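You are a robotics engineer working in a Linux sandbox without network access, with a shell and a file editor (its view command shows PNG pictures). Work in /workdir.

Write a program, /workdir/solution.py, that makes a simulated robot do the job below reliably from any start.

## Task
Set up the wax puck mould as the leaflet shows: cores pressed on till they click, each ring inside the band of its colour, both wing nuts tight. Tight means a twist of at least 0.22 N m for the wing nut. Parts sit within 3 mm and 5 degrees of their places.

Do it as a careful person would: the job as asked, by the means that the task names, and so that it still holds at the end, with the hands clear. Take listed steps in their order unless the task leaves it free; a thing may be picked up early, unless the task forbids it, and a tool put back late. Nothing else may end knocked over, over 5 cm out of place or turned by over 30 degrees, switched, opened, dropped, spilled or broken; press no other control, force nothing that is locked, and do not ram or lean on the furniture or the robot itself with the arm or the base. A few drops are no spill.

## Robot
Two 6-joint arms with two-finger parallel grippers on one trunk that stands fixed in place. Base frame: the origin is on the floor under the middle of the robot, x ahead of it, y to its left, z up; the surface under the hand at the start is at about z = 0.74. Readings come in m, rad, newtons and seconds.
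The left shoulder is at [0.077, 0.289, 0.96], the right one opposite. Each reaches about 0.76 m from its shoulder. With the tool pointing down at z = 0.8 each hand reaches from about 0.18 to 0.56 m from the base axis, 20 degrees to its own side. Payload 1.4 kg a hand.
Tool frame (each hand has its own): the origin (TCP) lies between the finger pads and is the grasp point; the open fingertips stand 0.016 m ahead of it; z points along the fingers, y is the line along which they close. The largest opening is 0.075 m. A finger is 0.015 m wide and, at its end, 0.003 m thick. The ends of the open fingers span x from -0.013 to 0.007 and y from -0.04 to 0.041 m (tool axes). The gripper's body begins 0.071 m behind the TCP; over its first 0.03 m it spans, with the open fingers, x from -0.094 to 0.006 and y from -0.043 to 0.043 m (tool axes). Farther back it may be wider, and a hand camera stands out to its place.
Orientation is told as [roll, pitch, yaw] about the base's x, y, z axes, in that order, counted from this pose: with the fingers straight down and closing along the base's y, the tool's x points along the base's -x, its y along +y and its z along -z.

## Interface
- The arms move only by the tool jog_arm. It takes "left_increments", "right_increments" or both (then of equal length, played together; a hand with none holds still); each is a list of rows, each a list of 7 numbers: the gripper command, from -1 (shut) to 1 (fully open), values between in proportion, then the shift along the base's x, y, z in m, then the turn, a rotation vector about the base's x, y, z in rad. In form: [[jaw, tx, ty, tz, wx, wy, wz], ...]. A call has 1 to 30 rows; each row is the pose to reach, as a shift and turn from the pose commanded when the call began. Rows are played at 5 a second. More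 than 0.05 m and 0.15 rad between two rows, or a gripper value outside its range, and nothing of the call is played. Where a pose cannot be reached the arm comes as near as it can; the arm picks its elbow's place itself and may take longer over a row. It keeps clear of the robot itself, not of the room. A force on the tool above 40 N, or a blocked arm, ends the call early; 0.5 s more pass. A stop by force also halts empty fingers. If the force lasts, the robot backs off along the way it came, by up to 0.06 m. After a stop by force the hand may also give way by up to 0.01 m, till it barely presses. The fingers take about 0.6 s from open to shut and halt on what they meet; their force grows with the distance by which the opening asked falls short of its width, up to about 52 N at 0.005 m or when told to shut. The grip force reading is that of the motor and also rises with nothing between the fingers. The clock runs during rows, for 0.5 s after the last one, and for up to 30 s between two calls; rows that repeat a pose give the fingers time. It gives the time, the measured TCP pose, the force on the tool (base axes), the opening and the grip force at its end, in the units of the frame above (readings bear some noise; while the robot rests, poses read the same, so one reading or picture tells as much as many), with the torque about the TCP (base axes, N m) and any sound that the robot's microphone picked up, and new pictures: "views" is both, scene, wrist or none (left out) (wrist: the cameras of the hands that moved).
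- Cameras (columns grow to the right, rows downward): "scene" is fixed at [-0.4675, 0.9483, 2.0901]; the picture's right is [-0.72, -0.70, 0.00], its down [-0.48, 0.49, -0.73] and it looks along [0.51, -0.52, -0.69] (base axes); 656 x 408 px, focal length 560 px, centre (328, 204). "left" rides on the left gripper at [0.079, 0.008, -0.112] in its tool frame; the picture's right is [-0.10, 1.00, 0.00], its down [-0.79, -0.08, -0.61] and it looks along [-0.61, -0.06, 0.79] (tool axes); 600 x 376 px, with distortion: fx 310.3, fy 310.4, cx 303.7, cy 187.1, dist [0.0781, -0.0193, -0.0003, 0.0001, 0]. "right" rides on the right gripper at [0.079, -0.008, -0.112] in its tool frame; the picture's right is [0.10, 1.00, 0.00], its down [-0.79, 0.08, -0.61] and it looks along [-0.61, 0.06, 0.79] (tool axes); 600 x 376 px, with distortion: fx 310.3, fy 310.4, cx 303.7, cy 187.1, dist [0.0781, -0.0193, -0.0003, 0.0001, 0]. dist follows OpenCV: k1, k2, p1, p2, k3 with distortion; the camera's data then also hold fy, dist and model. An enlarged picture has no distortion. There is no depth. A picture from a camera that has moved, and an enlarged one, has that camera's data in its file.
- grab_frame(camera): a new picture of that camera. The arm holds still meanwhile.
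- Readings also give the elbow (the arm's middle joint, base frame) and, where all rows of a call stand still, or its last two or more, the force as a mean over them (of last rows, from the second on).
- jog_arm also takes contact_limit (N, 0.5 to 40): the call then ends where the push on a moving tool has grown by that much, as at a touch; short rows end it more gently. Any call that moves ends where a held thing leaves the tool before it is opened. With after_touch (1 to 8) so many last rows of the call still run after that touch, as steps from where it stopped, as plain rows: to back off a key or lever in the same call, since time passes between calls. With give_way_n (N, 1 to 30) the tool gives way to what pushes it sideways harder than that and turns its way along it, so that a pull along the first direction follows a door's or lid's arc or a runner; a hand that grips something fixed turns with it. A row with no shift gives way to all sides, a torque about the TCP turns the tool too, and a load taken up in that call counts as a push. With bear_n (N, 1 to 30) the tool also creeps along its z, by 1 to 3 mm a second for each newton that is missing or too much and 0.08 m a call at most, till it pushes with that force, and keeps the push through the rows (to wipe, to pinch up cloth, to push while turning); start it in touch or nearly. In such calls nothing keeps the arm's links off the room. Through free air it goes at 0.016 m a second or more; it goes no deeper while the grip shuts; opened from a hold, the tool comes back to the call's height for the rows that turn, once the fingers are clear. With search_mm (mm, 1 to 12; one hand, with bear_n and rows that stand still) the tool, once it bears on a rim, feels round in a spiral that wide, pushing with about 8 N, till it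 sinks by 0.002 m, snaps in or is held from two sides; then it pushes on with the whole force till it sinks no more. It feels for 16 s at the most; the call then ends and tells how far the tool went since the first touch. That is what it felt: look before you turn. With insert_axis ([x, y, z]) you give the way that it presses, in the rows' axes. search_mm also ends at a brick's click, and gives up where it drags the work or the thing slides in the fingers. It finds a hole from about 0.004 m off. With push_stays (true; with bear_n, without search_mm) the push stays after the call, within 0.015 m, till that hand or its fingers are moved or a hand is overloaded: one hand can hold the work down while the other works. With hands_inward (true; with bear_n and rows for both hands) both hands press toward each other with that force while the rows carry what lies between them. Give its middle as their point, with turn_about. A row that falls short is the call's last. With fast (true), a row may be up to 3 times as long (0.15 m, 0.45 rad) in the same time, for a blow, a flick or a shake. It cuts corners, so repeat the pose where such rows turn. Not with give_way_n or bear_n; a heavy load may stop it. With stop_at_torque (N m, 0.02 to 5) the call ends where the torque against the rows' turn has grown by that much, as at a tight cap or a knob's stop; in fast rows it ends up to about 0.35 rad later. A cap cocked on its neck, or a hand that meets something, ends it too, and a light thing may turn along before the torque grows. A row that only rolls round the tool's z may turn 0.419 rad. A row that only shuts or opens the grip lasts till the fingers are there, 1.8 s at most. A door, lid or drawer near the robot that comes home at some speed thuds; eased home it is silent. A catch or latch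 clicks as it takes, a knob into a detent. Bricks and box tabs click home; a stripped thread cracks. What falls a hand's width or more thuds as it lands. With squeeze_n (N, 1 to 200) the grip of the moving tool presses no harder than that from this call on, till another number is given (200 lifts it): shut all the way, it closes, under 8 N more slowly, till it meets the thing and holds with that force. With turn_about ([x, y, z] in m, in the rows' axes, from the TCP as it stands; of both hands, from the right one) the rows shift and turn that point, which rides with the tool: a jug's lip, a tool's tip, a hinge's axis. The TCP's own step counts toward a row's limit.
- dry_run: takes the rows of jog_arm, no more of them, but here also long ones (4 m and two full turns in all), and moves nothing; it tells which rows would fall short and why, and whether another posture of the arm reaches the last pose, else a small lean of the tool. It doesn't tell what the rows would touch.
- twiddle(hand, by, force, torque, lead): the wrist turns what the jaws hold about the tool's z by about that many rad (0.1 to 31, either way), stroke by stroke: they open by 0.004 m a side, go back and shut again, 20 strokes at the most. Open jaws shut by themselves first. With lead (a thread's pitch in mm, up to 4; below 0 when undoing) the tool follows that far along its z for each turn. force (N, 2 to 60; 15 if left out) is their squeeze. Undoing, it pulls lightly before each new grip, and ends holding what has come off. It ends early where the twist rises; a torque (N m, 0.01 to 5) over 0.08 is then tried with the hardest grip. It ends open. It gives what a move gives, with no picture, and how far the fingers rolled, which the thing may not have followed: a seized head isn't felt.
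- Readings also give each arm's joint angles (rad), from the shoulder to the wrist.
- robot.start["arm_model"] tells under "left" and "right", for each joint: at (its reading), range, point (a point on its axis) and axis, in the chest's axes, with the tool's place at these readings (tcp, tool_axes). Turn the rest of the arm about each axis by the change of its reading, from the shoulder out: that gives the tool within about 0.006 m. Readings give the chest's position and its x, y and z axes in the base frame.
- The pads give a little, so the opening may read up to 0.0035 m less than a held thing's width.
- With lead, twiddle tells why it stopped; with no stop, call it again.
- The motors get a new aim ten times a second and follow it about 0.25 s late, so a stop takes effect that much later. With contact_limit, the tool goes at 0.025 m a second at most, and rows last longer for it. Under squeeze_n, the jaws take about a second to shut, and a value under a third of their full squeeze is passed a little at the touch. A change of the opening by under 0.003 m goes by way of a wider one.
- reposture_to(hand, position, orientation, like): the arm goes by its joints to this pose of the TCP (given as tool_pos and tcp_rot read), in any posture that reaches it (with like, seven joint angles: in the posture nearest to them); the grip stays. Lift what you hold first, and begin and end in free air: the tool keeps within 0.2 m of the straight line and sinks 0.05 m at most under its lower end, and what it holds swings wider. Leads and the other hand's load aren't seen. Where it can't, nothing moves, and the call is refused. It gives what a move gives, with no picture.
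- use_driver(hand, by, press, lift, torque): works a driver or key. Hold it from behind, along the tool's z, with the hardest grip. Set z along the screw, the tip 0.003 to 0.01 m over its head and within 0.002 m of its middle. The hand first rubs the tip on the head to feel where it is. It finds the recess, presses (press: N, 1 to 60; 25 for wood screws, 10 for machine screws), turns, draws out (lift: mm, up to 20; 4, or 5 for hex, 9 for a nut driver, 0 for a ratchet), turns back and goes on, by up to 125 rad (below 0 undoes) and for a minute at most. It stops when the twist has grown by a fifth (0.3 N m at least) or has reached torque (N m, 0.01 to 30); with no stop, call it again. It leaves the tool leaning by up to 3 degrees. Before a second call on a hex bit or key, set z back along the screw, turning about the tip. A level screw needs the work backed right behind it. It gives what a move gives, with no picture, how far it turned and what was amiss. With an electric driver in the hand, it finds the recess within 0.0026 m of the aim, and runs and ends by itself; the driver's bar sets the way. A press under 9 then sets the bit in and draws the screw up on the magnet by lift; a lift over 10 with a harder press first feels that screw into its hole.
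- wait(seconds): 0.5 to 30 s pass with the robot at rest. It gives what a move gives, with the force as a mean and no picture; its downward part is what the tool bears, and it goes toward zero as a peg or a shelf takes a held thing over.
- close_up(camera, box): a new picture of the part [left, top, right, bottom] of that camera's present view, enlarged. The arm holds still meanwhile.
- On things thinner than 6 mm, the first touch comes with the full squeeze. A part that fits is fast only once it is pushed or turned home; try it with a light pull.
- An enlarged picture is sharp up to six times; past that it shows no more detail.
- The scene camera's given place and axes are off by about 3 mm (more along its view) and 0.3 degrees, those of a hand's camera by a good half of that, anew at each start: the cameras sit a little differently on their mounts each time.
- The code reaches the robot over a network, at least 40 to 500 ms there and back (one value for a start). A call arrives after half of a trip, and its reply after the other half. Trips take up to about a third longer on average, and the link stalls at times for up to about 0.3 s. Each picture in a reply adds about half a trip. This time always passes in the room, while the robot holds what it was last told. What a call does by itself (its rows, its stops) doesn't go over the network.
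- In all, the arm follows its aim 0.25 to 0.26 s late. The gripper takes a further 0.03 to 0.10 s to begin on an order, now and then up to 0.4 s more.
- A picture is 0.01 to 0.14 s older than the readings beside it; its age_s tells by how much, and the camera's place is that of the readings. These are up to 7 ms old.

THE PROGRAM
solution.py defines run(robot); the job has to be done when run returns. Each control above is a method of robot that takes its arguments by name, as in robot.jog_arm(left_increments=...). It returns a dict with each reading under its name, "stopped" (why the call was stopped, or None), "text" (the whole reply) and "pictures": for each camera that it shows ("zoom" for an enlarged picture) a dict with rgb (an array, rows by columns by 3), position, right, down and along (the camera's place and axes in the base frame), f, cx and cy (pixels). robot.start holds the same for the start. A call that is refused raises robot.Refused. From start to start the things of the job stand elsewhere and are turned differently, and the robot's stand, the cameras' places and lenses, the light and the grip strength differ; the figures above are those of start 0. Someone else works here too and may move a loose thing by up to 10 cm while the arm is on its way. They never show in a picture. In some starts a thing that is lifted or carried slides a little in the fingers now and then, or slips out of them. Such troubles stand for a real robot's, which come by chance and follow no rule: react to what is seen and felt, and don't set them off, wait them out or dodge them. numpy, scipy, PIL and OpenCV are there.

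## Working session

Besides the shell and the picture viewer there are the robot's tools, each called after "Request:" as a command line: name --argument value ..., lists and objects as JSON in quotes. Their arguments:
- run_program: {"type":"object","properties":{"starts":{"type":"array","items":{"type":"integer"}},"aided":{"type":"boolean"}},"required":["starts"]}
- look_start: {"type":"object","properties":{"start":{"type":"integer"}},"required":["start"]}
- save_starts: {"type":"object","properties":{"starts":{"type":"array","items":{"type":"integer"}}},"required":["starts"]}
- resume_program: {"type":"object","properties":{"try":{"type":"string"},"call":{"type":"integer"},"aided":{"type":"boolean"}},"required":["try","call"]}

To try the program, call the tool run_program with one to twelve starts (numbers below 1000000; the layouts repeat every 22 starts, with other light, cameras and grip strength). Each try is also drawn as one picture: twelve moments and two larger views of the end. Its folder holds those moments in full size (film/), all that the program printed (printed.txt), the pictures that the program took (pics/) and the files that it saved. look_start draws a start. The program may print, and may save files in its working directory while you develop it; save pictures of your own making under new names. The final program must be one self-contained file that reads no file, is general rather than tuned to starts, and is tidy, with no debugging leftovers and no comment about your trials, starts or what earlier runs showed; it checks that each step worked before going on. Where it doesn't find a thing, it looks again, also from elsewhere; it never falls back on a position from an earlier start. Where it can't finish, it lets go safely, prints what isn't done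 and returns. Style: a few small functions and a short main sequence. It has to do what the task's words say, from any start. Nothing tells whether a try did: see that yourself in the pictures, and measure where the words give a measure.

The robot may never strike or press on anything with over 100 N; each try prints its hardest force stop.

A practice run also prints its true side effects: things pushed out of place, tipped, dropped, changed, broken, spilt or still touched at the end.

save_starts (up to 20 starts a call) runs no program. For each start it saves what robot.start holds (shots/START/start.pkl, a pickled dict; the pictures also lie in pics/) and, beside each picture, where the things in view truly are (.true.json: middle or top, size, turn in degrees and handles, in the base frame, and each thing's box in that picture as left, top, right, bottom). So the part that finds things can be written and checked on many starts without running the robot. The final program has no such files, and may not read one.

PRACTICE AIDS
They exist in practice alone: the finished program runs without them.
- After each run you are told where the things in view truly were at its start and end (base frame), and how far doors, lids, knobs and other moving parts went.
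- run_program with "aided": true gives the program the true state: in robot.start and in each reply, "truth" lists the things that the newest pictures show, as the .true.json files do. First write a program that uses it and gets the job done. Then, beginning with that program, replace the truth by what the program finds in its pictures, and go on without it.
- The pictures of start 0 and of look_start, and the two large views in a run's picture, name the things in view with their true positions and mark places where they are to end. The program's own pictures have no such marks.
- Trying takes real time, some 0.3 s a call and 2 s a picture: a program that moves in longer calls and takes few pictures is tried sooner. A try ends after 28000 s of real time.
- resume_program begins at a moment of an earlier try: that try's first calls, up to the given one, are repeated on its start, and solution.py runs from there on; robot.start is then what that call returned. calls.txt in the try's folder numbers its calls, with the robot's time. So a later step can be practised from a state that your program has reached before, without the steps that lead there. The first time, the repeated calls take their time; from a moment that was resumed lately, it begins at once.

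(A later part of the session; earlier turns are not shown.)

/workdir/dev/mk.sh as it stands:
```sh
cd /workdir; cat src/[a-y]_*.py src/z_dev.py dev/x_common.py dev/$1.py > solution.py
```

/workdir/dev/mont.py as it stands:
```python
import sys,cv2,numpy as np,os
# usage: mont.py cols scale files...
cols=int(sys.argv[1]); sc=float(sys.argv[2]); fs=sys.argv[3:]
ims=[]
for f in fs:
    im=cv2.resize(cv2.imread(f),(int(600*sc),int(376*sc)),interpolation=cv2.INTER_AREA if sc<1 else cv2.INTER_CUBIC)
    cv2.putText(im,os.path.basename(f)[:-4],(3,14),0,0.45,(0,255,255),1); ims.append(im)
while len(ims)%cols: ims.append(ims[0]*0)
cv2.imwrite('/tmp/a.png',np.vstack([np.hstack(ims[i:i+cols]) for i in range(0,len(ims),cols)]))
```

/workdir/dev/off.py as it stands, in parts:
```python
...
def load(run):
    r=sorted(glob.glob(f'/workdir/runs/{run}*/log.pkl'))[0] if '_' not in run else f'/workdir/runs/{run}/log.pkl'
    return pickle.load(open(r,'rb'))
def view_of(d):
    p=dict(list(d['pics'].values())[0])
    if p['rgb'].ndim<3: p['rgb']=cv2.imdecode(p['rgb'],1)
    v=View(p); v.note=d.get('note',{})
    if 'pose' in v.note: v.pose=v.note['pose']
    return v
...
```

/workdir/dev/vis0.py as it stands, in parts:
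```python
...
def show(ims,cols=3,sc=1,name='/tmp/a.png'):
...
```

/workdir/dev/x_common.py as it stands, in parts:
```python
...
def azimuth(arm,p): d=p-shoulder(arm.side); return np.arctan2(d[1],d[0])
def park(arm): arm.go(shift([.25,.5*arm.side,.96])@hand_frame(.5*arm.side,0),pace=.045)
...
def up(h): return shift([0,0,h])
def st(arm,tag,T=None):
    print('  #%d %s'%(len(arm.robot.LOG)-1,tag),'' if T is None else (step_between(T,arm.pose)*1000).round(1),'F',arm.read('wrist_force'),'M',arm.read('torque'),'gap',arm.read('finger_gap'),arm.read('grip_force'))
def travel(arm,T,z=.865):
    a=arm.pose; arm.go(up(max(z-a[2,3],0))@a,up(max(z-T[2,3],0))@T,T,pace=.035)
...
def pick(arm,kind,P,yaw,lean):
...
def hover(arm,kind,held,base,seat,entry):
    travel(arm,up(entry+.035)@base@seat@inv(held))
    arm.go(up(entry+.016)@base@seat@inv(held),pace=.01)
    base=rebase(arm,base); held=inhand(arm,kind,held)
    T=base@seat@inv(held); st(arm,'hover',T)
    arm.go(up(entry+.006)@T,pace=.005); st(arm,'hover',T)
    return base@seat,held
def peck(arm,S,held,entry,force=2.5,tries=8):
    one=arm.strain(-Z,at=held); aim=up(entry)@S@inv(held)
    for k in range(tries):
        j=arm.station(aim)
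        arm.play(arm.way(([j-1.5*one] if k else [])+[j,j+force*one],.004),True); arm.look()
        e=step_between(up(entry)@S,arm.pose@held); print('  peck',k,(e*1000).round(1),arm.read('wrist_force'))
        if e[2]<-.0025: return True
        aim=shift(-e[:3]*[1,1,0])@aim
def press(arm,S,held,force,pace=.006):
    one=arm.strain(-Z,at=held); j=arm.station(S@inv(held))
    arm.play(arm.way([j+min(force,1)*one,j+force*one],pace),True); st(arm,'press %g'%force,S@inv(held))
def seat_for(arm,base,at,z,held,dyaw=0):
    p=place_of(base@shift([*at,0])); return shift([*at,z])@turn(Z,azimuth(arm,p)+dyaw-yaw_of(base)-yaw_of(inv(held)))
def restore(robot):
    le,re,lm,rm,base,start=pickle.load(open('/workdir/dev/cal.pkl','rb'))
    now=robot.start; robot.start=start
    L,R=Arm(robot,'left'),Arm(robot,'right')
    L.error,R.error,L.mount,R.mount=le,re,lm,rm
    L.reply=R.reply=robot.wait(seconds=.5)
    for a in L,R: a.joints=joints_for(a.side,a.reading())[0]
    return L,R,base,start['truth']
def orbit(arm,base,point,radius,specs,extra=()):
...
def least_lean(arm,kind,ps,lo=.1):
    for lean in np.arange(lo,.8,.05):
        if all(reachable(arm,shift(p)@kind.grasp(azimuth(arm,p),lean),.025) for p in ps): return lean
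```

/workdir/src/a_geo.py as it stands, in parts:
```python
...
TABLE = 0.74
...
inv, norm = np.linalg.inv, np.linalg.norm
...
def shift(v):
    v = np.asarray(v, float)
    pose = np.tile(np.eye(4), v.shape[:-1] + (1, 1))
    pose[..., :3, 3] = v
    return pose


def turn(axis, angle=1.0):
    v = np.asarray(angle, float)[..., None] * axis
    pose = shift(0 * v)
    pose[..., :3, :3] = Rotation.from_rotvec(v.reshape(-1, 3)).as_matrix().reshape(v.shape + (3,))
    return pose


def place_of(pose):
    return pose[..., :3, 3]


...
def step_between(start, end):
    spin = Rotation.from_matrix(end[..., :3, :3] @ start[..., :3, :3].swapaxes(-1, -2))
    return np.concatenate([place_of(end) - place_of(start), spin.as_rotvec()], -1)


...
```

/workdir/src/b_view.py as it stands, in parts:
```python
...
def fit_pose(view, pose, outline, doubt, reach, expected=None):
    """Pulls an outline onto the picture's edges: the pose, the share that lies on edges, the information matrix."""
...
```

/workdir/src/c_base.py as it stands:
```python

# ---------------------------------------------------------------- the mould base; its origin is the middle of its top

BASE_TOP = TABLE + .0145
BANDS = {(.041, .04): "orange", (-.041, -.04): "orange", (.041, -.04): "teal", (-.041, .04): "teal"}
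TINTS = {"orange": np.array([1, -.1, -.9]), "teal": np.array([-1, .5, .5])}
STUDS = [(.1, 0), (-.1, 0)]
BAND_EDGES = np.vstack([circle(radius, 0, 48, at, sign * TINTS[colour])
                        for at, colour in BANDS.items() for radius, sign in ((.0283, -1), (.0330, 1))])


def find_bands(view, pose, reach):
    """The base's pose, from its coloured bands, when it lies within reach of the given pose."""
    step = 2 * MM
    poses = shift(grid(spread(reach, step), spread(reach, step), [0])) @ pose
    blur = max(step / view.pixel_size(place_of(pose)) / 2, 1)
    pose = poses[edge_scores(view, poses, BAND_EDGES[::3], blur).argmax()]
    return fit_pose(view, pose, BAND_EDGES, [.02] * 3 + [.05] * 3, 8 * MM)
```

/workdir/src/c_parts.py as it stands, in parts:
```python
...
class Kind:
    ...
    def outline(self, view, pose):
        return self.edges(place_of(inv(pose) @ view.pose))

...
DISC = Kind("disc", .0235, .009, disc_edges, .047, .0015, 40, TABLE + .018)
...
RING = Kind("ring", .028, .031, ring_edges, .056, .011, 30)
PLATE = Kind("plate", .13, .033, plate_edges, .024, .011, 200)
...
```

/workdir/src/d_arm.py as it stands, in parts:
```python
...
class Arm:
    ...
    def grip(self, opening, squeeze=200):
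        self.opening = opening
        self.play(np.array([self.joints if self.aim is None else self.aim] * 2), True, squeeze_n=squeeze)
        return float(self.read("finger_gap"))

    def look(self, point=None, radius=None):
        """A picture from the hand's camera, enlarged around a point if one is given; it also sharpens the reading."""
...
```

```bash
cd /workdir/dev; cat > t.py <<'E'
from off import *
L=load('015')
base=pickle.load(open('cal.pkl','rb'))[4]
ims=[]
for k in [k for k in range(len(L)) if L[k][2].get('note',{}).get('orbit')]:
    v=view_of(L[k][2]); Q,s,I=fit_pose(v,base,BAND_EDGES,[.02]*3+[.05]*3,.004); print(s,step_between(base,Q)*1000)
    v=view_of(L[k+1][2]); Q2,s,I=fit_pose(v,base,BAND_EDGES,[.02]*3+[.05]*3,.004); print(s,step_between(base,Q2)*1000)
    ims.append(v.rgb)
    for i,at in enumerate(BANDS):
        v=view_of(L[k+2+i][2]); P=Q@shift([*at,0])
        D,s,_=fit_pose(v,P,DISC.outline(v,P),[.003]*3+[.001]*3,.001)
        B,s2,_=fit_pose(v,P,BAND_EDGES[96*i:96*i+96]-np.r_[at,[0]*7],[.003]*3+[.001]*3,.001)
        u=place_of(P)-place_of(v.pose); d=norm(u); u/=d
        print('   ',round(d,3),round(s,2),step_between(P,D)[:3]*1000,'along %.2f'%(step_between(P,D)[:3]@u*1000),round(s2,2),step_between(P,B)[:3]*1000,'along %.2f'%(step_between(P,B)[:3]@u*1000))
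        if i<2: ims.append(v.rgb)
show(ims,3,1)
E
python3 t.py
```

```text
0.8697916666666666 [ 0.97  0.93 -0.62  1.18  1.02  2.04]
0.8697916666666666 [ 1.01  1.12 -0.36  0.31 -1.78  3.4 ]
    0.27 0.08 [-0.    0.24  1.29] along -1.05 0.99 [-0.11  0.4   0.51] along -0.61
    0.208 0.05 [ 0.91 -0.46  0.81] along -0.43 0.47 [ 0.28 -0.13 -0.51] along 0.58
    0.241 0.08 [-0.31  0.55 -1.14] along 0.56 0.57 [ 0.15 -0.15 -0.27] along 0.33
    0.241 0.07 [-1.08  0.41 -0.51] along -0.26 0.93 [-0.1   0.24  0.39] along -0.42
0.7552083333333334 [-1.03 -0.24 -0.31  1.31  0.82  0.73]
0.7578125 [-0.95 -0.24 -0.29  1.39 -1.01  0.54]
    0.24 0.1 [ 0.28 -0.49  0.53] along -0.16 1.0 [-0.18 -0.01  0.24] along -0.30
    0.204 0.06 [-0.74 -0.75  0.12] along -0.64 0.59 [ 0.1  -0.   -0.17] along 0.19
    0.194 0.05 [-0.03 -0.4   0.64] along -0.55 0.45 [ 0.77 -0.12 -0.56] along 0.84
    0.247 0.09 [0.04 0.41 0.59] along -0.29 0.96 [ 0.52 -0.4   0.23] along 0.08
0.7630208333333334 [ 0.33 -0.93 -0.16 -1.86  0.86  0.69]
0.7630208333333334 [ 0.43 -0.95 -0.22 -2.57  0.01  1.16]
    0.24 0.09 [-0.16 -0.64 -0.34] along 0.67 0.8 [ 0.16 -0.17 -0.24] along 0.30
    0.202 0.06 [-0.09 -0.13 -1.24] along 1.15 0.54 [-0.07 -0.21 -0.45] along 0.49
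    0.247 0.08 [-0.61 -0.92 -1.24] along 1.63 0.56 [-0.15 -0.51 -0.7 ] along 0.87
    0.194 0.05 [-0.02 -0.12  0.15] along -0.09 0.34 [ 0.1  -0.81 -1.1 ] along 1.35
```

View /tmp/a.png

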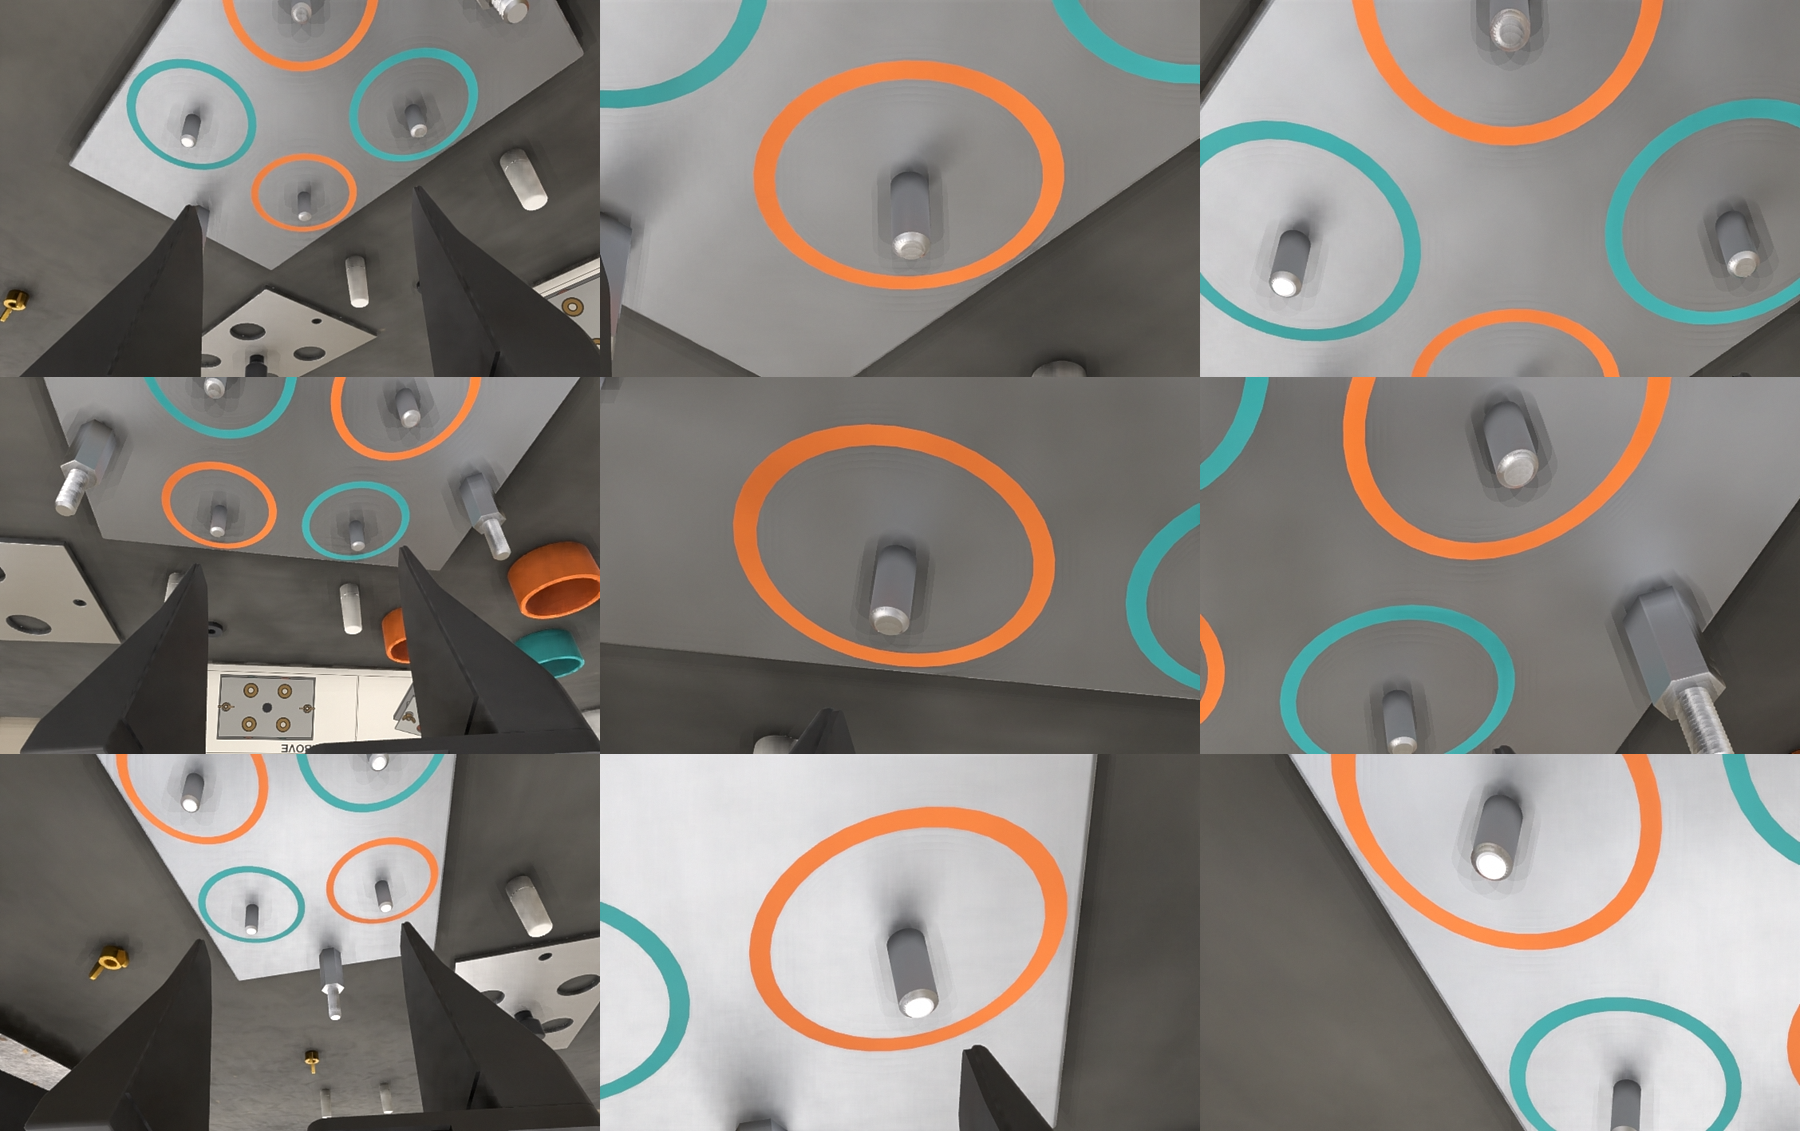

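```bash
cd /workdir/runs; ls 014_start21 015_start21; sed -n '26,34p;138,146p' 015_start21/calls.txt; sed -n '26,34p' 014_start21/calls.txt
```

```text
014_start21:
calls.txt
film
film.png
log.pkl
pics
printed.txt
solution.py

015_start21:
calls.txt
film
film.png
log.pkl
pics
printed.txt
solution.py
26 33.0 s grab_frame
27 34.9 s jog_arm
28 35.1 s grab_frame
29 36.4 s wait
30 40.9 s jog_arm
31 41.1 s close_up
32 42.2 s jog_arm
33 43.1 s jog_arm
34 44.2 s jog_arm
138 186.1 s grab_frame
139 187.7 s jog_arm
140 188.8 s jog_arm
141 190.3 s jog_arm
142 192.0 s jog_arm
143 193.2 s wait
144 194.3 s jog_arm
145 197.7 s jog_arm
146 198.8 s wait
26 33.0 s grab_frame
27 34.9 s jog_arm
28 35.1 s grab_frame
29 36.4 s wait
30 40.9 s jog_arm
31 41.1 s close_up
32 42.2 s jog_arm
33 43.1 s jog_arm
34 44.2 s jog_arm
```

View /workdir/runs/015_start21/film.png

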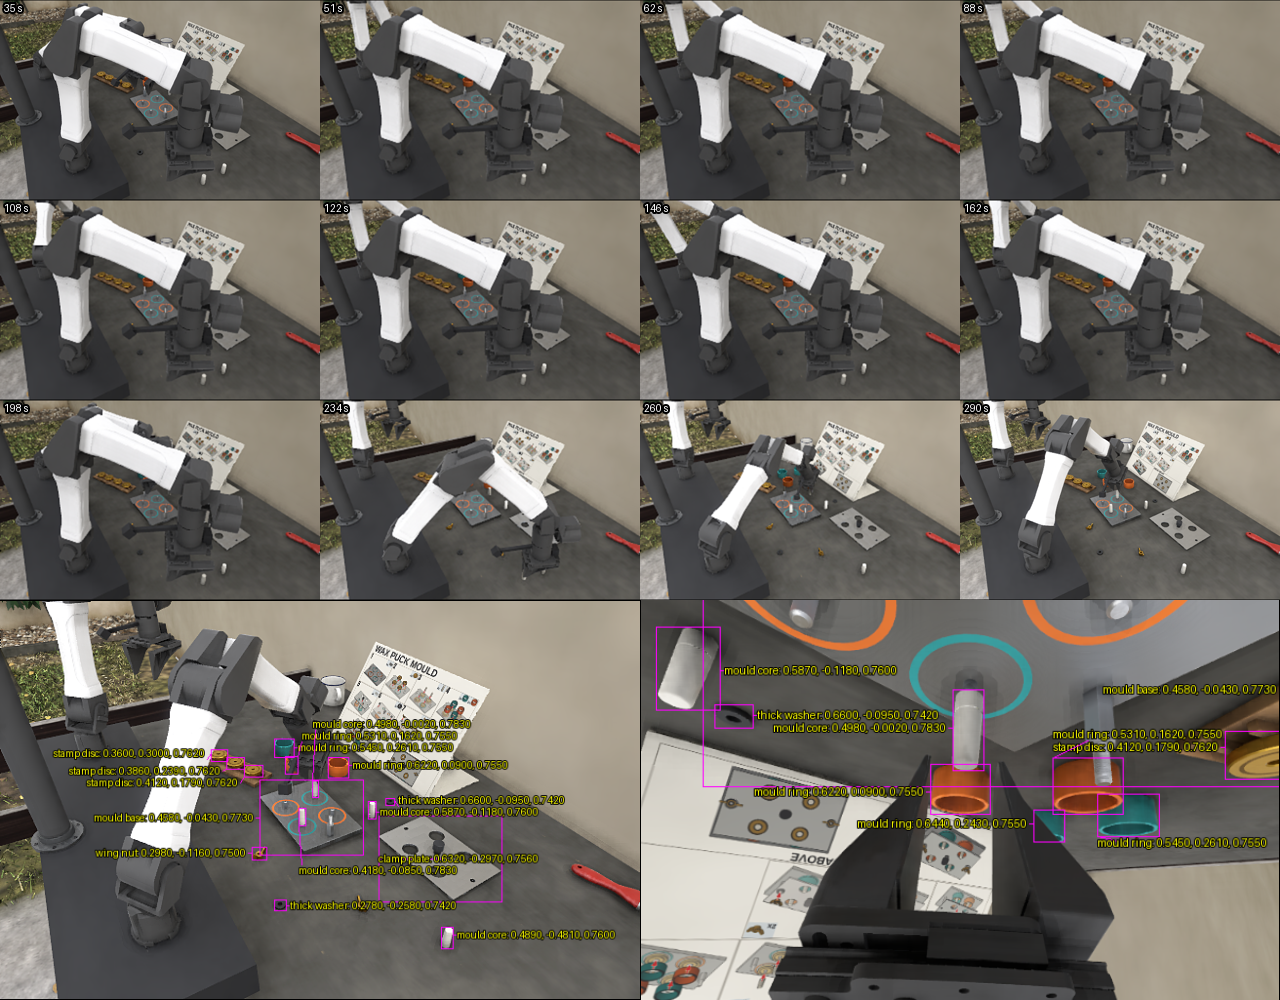

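```bash
cd /workdir/dev; cat > t.py <<'E'
from off import *
A=load('014');B=load('015')
print(A[-1][2]['text']);print(B[0][2]['text']); print(len(A)); print(A[2][1]['left_increments'][-1], len(A[2][1]['left_increments']))
E
python3 t.py; ls ../runs/015_start21/pics | head -50; ls ../runs/015_start21/film
```

```text
clock: 192.0
left_tool_pos: [0.5021, -0.0012, 0.814]
left_tcp_rot: [0.011, -0.332, -0.625]
left_wrist_force: [2.9, -2.0, -0.2]
left_torque: [0.01, 0.02, 0.01]
left_finger_gap: 0.0575
left_grip_force: 0.0
left_joint angles: [0.6, 1.047, 0.0, 0.909, 0.853, 1.574, -0.023]
left_elbow: [0.2634, 0.1641, 1.0935]
right_tool_pos: [0.2502, -0.4932, 0.9586]
right_tcp_rot: [0.016, 0.043, -0.494]
right_wrist_force: [-0.6, 0.3, -0.2]
right_torque: [-0.04, 0.02, 0.01]
right_finger_gap: 0.075
right_grip_force: 0.0
right_joint angles: [-0.754, 0.202, 0.0, 1.695, 1.29, 1.567, -0.26]
right_elbow: [0.1126, -0.3498, 1.2195]
left joints allow a turn about the tool's z of: [2.094, -2.094]
chest position: [0.0001, 0.0, 0.96]
chest axes: [[1.0, 0.0, 0.0], [0.0, 1.0, 0.0], [0.0, 0.0, 1.0]]
clock: 192.0
left_tool_pos: [0.4013, 0.3901, 0.8708]
left_tcp_rot: [0.214, -0.37, 0.04]
left_wrist_force: [-0.5, -0.6, -0.3]
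left_torque: [0.0, 0.03, 0.0]
left_finger_gap: 0.0574
left_grip_force: 0.0
left_joint angles: [-0.164, 0.211, 0.0, 2.058, 0.48, 1.738, -0.117]
left_elbow: [0.1361, 0.3138, 1.2192]
right_tool_pos: [0.2507, -0.4933, 0.9581]
right_tcp_rot: [0.018, 0.045, -0.492]
right_wrist_force: [-0.7, -1.1, -0.1]
right_torque: [0.03, 0.0, 0.01]
right_finger_gap: 0.075
right_grip_force: 0.0
right_joint angles: [-0.754, 0.206, 0.0, 1.693, 1.29, 1.566, -0.262]
right_elbow: [0.1157, -0.3515, 1.2195]
left joints allow a turn about the tool's z of: [1.92, -2.269]
chest position: [0.0001, 0.0, 0.96]
chest axes: [[1.0, 0.0, 0.0], [0.0, 1.0, 0.0], [0.0, 0.0, 1.0]]
115
[0.6266666666666667, -0.055777972326850056, 0.4297700145899754, -0.0995454064583079, 0.05228454021274314, -0.22458668489062242, -0.15256726800352235] 18
176_left.json
176_left.png
177_zoom.json
177_zoom.png
178_zoom.json
178_zoom.png
179_zoom.json
179_zoom.png
180_zoom.json
180_zoom.png
181_zoom.json
181_zoom.png
184_left.json
184_left.png
185_zoom.json
185_zoom.png
186_zoom.json
186_zoom.png
187_zoom.json
187_zoom.png
188_zoom.json
188_zoom.png
189_zoom.json
189_zoom.png
193_left.json
193_left.png
194_zoom.json
194_zoom.png
195_zoom.json
195_zoom.png
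196_zoom.json
196_zoom.png
197_zoom.json
197_zoom.png
198_zoom.json
198_zoom.png
201_zoom.json
201_zoom.png
209_zoom.json
209_zoom.png
215_zoom.json
215_zoom.png
219_right.json
219_right.png
220_zoom.json
220_zoom.png
223_right.json
223_right.png
233_zoom.json
233_zoom.png
00_35s.png
01_51s.png
02_62s.png
03_88s.png
04_108s.png
05_122s.png
06_146s.png
07_162s.png
08_198s.png
09_234s.png
10_260s.png
11_290s.png
```

```bash
cd /workdir/runs; paste <(sed -n '40,52p' 014_start21/calls.txt) <(sed -n '40,52p' 015_start21/calls.txt); python3 ../dev/mont.py 2 1.3 015_start21/film/0[0-3]*.png
```

```text
40 49.3 s jog_arm	40 49.3 s jog_arm
41 50.3 s jog_arm	41 50.3 s jog_arm
42 51.2 s jog_arm	42 51.2 s jog_arm
43 52.9 s jog_arm	43 52.9 s jog_arm
44 54.4 s jog_arm	44 54.4 s jog_arm
45 54.6 s close_up	45 54.6 s close_up
46 59.7 s jog_arm	46 56.8 s jog_arm
47 61.0 s jog_arm	47 58.1 s jog_arm
48 61.2 s grab_frame	48 58.3 s grab_frame
49 61.5 s close_up	49 58.6 s close_up
50 62.8 s jog_arm	50 59.9 s jog_arm
51 64.9 s jog_arm	51 62.1 s jog_arm
52 65.1 s grab_frame	52 62.3 s grab_frame
```

View /tmp/a.png

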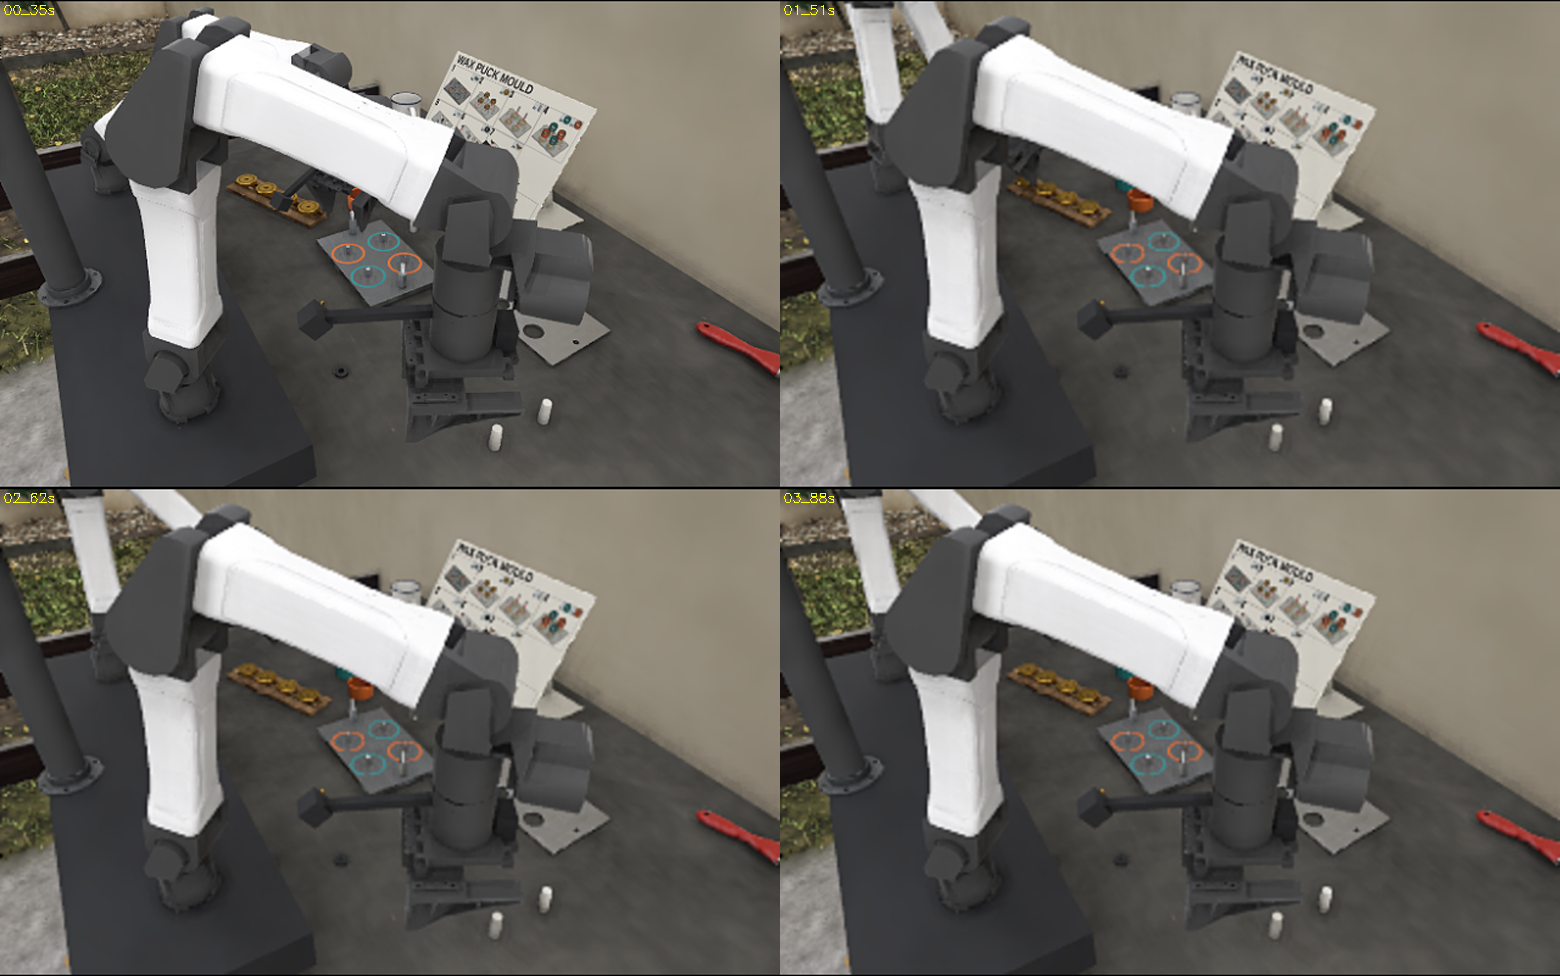

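```bash
cd /workdir/dev; sed -i 's/BASE_TOP = TABLE + .0145/BASE_TOP = TABLE + .0145/' ../src/c_base.py
cat > e11.py <<'E'
def go(robot):
    L,R,base,T0=restore(robot)
    at=(-.041,-.04); P=shift([.412,.179,DISC.foot])
    held=pick(L,DISC,P,azimuth(L,place_of(P)),.2)
    S,held=hover(L,DISC,held,base,seat_for(L,base,at,0,held),.0195)
    if peck(L,S,held,.0195,tries=15): press(L,S,held,2); press(L,S,held,1)
    L.grip(.058); L.go(up(.07)@S@inv(held),pace=.01)
    orbit(L,base,place_of(S),.04,[(0,-.4,.2),(0,.5,.2),(1.3,.2,.19),(-1.3,.2,.19),(-.5,0,.17)])
    for t,at in zip([t for t in T0 if t['name']=='mould ring'],[(.041,.04),(.041,-.04),(-.041,.04),(-.041,-.04)]):
        P=shift([*t['centre'][:2],TABLE]); lean=least_lean(L,RING,[place_of(P),place_of(base@shift([*at,0]))]); print('ring',at,lean)
        held=pick(L,RING,P,azimuth(L,place_of(P)),lean)
        S,held=hover(L,RING,held,base,seat_for(L,base,at,0,held),.009)
        if peck(L,S,held,.009): press(L,S,held,1.5)
        L.grip(.068); L.go(up(.05)@S@inv(held),pace=.01)
    orbit(L,base,place_of(S),.045,[(0,-.4,.22),(0,.5,.2),(1.3,.2,.2),(-1.3,.2,.2)])
    park(L)
    print('RINGS DONE',len(robot.LOG)-1)
    P=shift([.632,-.297,TABLE])@turn(Z,np.radians(-86))
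    orbit(R,base,place_of(P)+.015*Z,.03,[(0,0,.28),(.5,.4,.22),(-.6,.4,.22)],[(place_of(P@shift([s*.1,0,0])),.03) for s in(1,-1)])
    held=pick(R,PLATE,P,0,.55)
    S=base@up(.031)
    for d in([.08,.05,.06],[0,0,.1],[0,0,.06]):
        travel(R,shift(d)@S@inv(held)); R.look(); st(R,'view',shift(d)@S@inv(held))
    S,held=hover(R,PLATE,held,base,up(.031),.022)
    if peck(R,S,held,.022): press(R,S,held,4)
    else: return
    R.look()
    R.grip(.04); R.go(up(.05)@S@inv(held),pace=.01)
    print('PLATE DONE',len(robot.LOG)-1)
    orbit(R,base,place_of(base@shift([.1,0,.04])),.025,[(0,-.4,.2),(0,.5,.2),(1.3,.2,.2),(-1.3,.2,.2)])
E
sh mk.sh e11
```

```text
(no output)
```

Request:
resume_program --try "011_start21" --call 28 --aided true

```text
start 21: the program ran to its end; ended at 299 s after 227 calls; force stops 0; side effects: none; picture: runs/016_start21/film.png
truly, at the start (base frame, m): mould base middle [0.458, -0.043, 0.773], turned -90.0 degrees; stamp disc middle [0.334, 0.361, 0.762], turned -67.0 degrees; mould ring middle [0.622, 0.09, 0.755], turned 97.0 degrees; stamp disc middle [0.36, 0.3, 0.762], turned -67.0 degrees; mould ring middle [0.644, 0.243, 0.755], turned 49.0 degrees; stamp disc middle [0.386, 0.239, 0.762], turned -67.0 degrees; mould ring middle [0.545, 0.261, 0.755], turned 28.0 degrees; stamp disc middle [0.412, 0.179, 0.762], turned -67.0 degrees; mould ring middle [0.531, 0.162, 0.755], turned -17.0 degrees; clamp plate middle [0.632, -0.297, 0.756], turned -86.0 degrees; thick washer middle [0.278, -0.258, 0.742], turned -147.0 degrees; thick washer middle [0.66, -0.095, 0.742], turned -41.0 degrees; mould core middle [0.402, -0.479, 0.76], turned 59.0 degrees; mould core middle [0.581, 0.018, 0.76], turned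 -170.0 degrees; mould core middle [0.587, -0.118, 0.76], turned -109.0 degrees; mould core middle [0.489, -0.481, 0.76], turned -177.0 degrees
truly, at the end (base frame, m): mould base middle [0.458, -0.043, 0.773], turned -90.0 degrees; mould ring middle [0.499, -0.085, 0.769], turned 75.0 degrees; mould ring middle [0.419, -0.084, 0.769], turned 7.0 degrees; stamp disc middle [0.386, 0.239, 0.762], turned -67.0 degrees; mould ring middle [0.498, -0.002, 0.769], turned -2.0 degrees; stamp disc middle [0.418, -0.002, 0.758], turned -88.0 degrees; mould ring middle [0.418, -0.002, 0.769], turned -41.0 degrees; clamp plate middle [0.457, -0.045, 0.801], turned -90.0 degrees; thick washer middle [0.278, -0.258, 0.742], turned -147.0 degrees; thick washer middle [0.66, -0.095, 0.742], turned -41.0 degrees; mould core middle [0.402, -0.479, 0.76], turned 59.0 degrees; mould core middle [0.581, 0.018, 0.76], turned -170.0 degrees; mould core middle [0.587, -0.118, 0.76], turned -109.0 degrees; mould core middle [0.489, -0.481, 0.76], turned -177.0 degrees; wing nut middle [0.298, -0.116, 0.75], turned 15.0 degrees; wing nut middle [0.408, -0.342, 0.75], turned -96.0 degrees
 -2.4 -1.7 -2.1] F [0.7 0.3 0.6] M [ 0.   -0.01  0.04] gap 0.0551 26.9
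  peck 0 [-3.6  3.5 -8.9 14.6 19.4  6. ] [-0.6  0.7  1. ]
  #119 press 1.5 [-0.4  0.5  0.1  5.2  6.1  5. ] F [-0.2 -0.8  3. ] M [-0.07 -0.08 -0.03] gap 0.0551 26.1
ring (-0.041, -0.04) 0.15000000000000002
  see ring 0.85 [ 0.6 -0.7  0.   2.3  6.1 56.1]
  #129 at grasp [ 0.3  0.2 -0.6 -0.8  4.1  0.4] F [1.7 0.5 0.2] M [ 0.03 -0.02 -0.01] gap 0.0699 0.1
  see ring 0.91 [  0.7   1.3  -0.1   0.9  -3.5 -41.1]
  #132 closed [ 0.   0.3 -1.7 -0.4  1.8  0.6] F [ 1.1 -0.9 -0.1] M [0. 0. 0.] gap 0.055 26.5
  #133 lifted [-2.1  0.6 -6.3  1.7 11.6  0.5] F [ 1.3 -0.3 -0.2] M [ 0.01 -0.01 -0.01] gap 0.055 26.4
  see ring 0.89 [ 0.8 -0.2  0.7  2.2 -3.4 15.7]
  base 0.38 [-0.5 -0.3 -0.7 -0.  -0.6 -1.1]
  see ring 0.91 [-0.1 -0.  -0.  -3.5 -2.3 -2. ]
  #138 hover [-0.   0.7 25.8 -2.3 -5.2 -1.1] F [ 1.4 -1.2 -1.1] M [-0.01  0.02  0.01] gap 0.055 26.5
  #139 hover [-0.1  0.8 15.9 -4.5 -7.   1.3] F [-0.1 -0.3 -0.4] M [ 0.01 -0.01 -0.01] gap 0.055 26.7
  peck 0 [-1.  -0.7 -0.1  1.4 11.5  0.9] [0.  0.2 3.4]
  peck 1 [-1.   0.6 -8.2  8.9 16.7  0.2] [ 1.2 -0.5 -1.2]
  #144 press 1.5 [-0.5  0.3  0.2  4.3 11.9  0.7] F [ 0.4 -0.8  4.1] M [-0.06 -0.11  0.03] gap 0.055 26.7
RINGS DONE 163
  see plate 0.61 [  1.9  -4.5   2.7  -9.4  -9.1 -10.5]
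  #190 at grasp [-0.3  0.6 -0.7  2.1  0.9 -2.8] F [-2.7  0.1 -0.2] M [-0.02 -0.03  0.  ] gap 0.0382 0.0
  see plate 0.73 [-0.   0.6  0.2 -1.9  0.6 -0.4]
  #192 closed [ 0.1 -0.3 -0.4  3.5 -1.1 -1.5] F [-0.4 -0.1  1.2] M [-0.13  0.03 -0.07] gap 0.023 54.9
  #193 lifted [-13.8  -0.2 -25.8   1.9  54.8  -2.1] F [ 0.9 -0.3 -2.5] M [-0.07 -0.07  0.04] gap 0.023 54.9
  see plate 0.76 [-0.  -0.5 -0.3  1.  -6.5 -0.1]
  #196 view [  3.4  -1.7   2.4 -29.   10.4   9.1] F [ 0.1  0.4 -3. ] M [ 0.03  0.03 -0.01] gap 0.023 55.4
  #198 view [ -4.8  -4.2  -6.4 -23.3  18.3  -6.7] F [ 0.   0.1 -4.1] M [0.03 0.03 0.  ] gap 0.023 55.1
  #200 view [  3.    2.1  12.4  18.8 -28.7  -3.2] F [ 0.5  0.1 -4.7] M [-0.01 -0.03 -0.01] gap 0.023 55.1
  base 0.05 [ 1.3 -0.1  0.4  1.4 -0.  -0.9]
  see plate 0.71 [-0.2  0.1 -0.   1.4  1.5  0.3]
  #204 hover [-0.7  0.4 38.9  0.8  1.7  1.3] F [-0.2  0.  -3.9] M [0.   0.   0.02] gap 0.023 54.6
  #205 hover [ 0.4  1.  29.5  2.5 -1.4  1.2] F [ 0.3  0.  -4.3] M [-0.02  0.04  0.03] gap 0.023 54.8
  peck 0 [-2.  -1.6 -6.5 -0.7  3.  -2. ] [ 1.7  0.6 -3.8]
  #208 press 4 [-1.8 -2.  -1.  -3.1  3.8 -3.4] F [-0.6  1.3  2.6] M [-0.2   0.11 -0.11] gap 0.0232 55.4
PLATE DONE 211
```

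```bash
cd /workdir/runs; cat $(ls -d * | tail -1)/printed.txt | cut -c1-130 | grep -v "see\|hover\|lifted\|grasp" | head -50
```

```text
  #10 closed [-0.2 -0.7  0.1  5.7  2.   1. ] F [0.5 0.7 0.3] M [ 0.04 -0.01 -0.03] gap 0.0465 32.9
  base 0.73 [-0.  -0.3 -0.4 -0.3  0.8 -1.6]
  peck 0 [ 0.2 -1.2  0.3  1.4 -6.3 -5. ] [-0.2  0.2  0.6]
  peck 1 [-0.7 -0.8  0.3 -0.9 -5.4 -0.4] [-0.2  0.1  2. ]
  peck 2 [-1.6  1.1 -3.8  7.   2.5 -2.4] [ 0.4  0.5 -0.8]
  #24 press 2 [-1.1  0.7  1.   7.2  3.1 -1.5] F [0.  0.2 1.7] M [-0.06  0.06 -0.06] gap 0.0465 32.4
  #25 press 1 [-1.1  0.6  1.   7.1  3.1  4.9] F [-0.2 -0.2 -0.3] M [ 0.02  0.01 -0.02] gap 0.0465 32.3
ring (0.041, 0.04) 0.6000000000000002
  #59 closed [ 0.2  0.2  4.  -3.5 -0.7  5.9] F [ 2.6 -0.1  0.3] M [-0.01 -0.02  0.03] gap 0.0551 27.0
  base 0.32 [-0.4 -0.8 -0.7  0.3  1.8  0.5]
  peck 0 [-4.5  3.3 -8.7 13.2 12.8 -1.5] [-1.8  2.3  1.2]
  #69 press 1.5 [-0.9 -0.2 -0.4 -1.4 -2.3 -3. ] F [-1.7  3.   2.5] M [0.   0.06 0.02] gap 0.0551 26.5
ring (0.041, -0.04) 0.5500000000000002
  #83 closed [ 0.6 -1.2  2.7  1.3 -2.1  1.4] F [ 0.1 -0.6 -0.1] M [0.   0.01 0.  ] gap 0.055 26.1
  base 0.43 [ 0.5  0.3 -0.9  2.   1.9  3. ]
  peck 0 [-3.6  4.5 -8.4 16.2 11.3  1.8] [-1.9  2.1  1.4]
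  #93 press 1.5 [-0.4  0.6  0.4 -0.8 -3.4 -1.8] F [0.  0.6 4.3] M [-0.02  0.11 -0.02] gap 0.055 26.6
ring (-0.041, 0.04) 0.3500000000000001
  #109 closed [ 0.1 -0.2  0.4  0.9 -2.3  1.5] F [-0.7 -0.1 -0.4] M [-0.01  0.01  0.  ] gap 0.0551 26.7
  base 0.37 [ 0.  -0.2 -0.7  2.1  2.1 -0.3]
  peck 0 [-3.6  3.5 -8.9 14.6 19.4  6. ] [-0.6  0.7  1. ]
  #119 press 1.5 [-0.4  0.5  0.1  5.2  6.1  5. ] F [-0.2 -0.8  3. ] M [-0.07 -0.08 -0.03] gap 0.0551 26.1
ring (-0.041, -0.04) 0.15000000000000002
  #132 closed [ 0.   0.3 -1.7 -0.4  1.8  0.6] F [ 1.1 -0.9 -0.1] M [0. 0. 0.] gap 0.055 26.5
  base 0.38 [-0.5 -0.3 -0.7 -0.  -0.6 -1.1]
  peck 0 [-1.  -0.7 -0.1  1.4 11.5  0.9] [0.  0.2 3.4]
  peck 1 [-1.   0.6 -8.2  8.9 16.7  0.2] [ 1.2 -0.5 -1.2]
  #144 press 1.5 [-0.5  0.3  0.2  4.3 11.9  0.7] F [ 0.4 -0.8  4.1] M [-0.06 -0.11  0.03] gap 0.055 26.7
RINGS DONE 163
  #192 closed [ 0.1 -0.3 -0.4  3.5 -1.1 -1.5] F [-0.4 -0.1  1.2] M [-0.13  0.03 -0.07] gap 0.023 54.9
  #196 view [  3.4  -1.7   2.4 -29.   10.4   9.1] F [ 0.1  0.4 -3. ] M [ 0.03  0.03 -0.01] gap 0.023 55.4
  #198 view [ -4.8  -4.2  -6.4 -23.3  18.3  -6.7] F [ 0.   0.1 -4.1] M [0.03 0.03 0.  ] gap 0.023 55.1
  #200 view [  3.    2.1  12.4  18.8 -28.7  -3.2] F [ 0.5  0.1 -4.7] M [-0.01 -0.03 -0.01] gap 0.023 55.1
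  base 0.05 [ 1.3 -0.1  0.4  1.4 -0.  -0.9]
  peck 0 [-2.  -1.6 -6.5 -0.7  3.  -2. ] [ 1.7  0.6 -3.8]
  #208 press 4 [-1.8 -2.  -1.  -3.1  3.8 -3.4] F [-0.6  1.3  2.6] M [-0.2   0.11 -0.11] gap 0.0232 55.4
PLATE DONE 211
```

```bash
cd /workdir/dev; cat > t.py <<'E'
from off import *
L=load('016')
ks=[k for k in range(163,len(L)) if 'pics' in L[k][2]]
print(ks)
ims=[]
for k in [168,169,174,180,197,199,201,202,209,214,215,219,222,223,227]:
    if k not in ks: continue
    im=view_of(L[k][2]).rgb.astype(np.uint8); cv2.putText(im,str(k),(3,14),0,.5,(255,255,0)); ims.append(im)
show(ims,3,1)
E
python3 t.py
```

```text
[166, 167, 168, 169, 172, 173, 174, 175, 178, 179, 180, 181, 183, 191, 194, 196, 198, 200, 203, 204, 207, 209, 214, 215, 218, 219, 222, 223, 226, 227]
```

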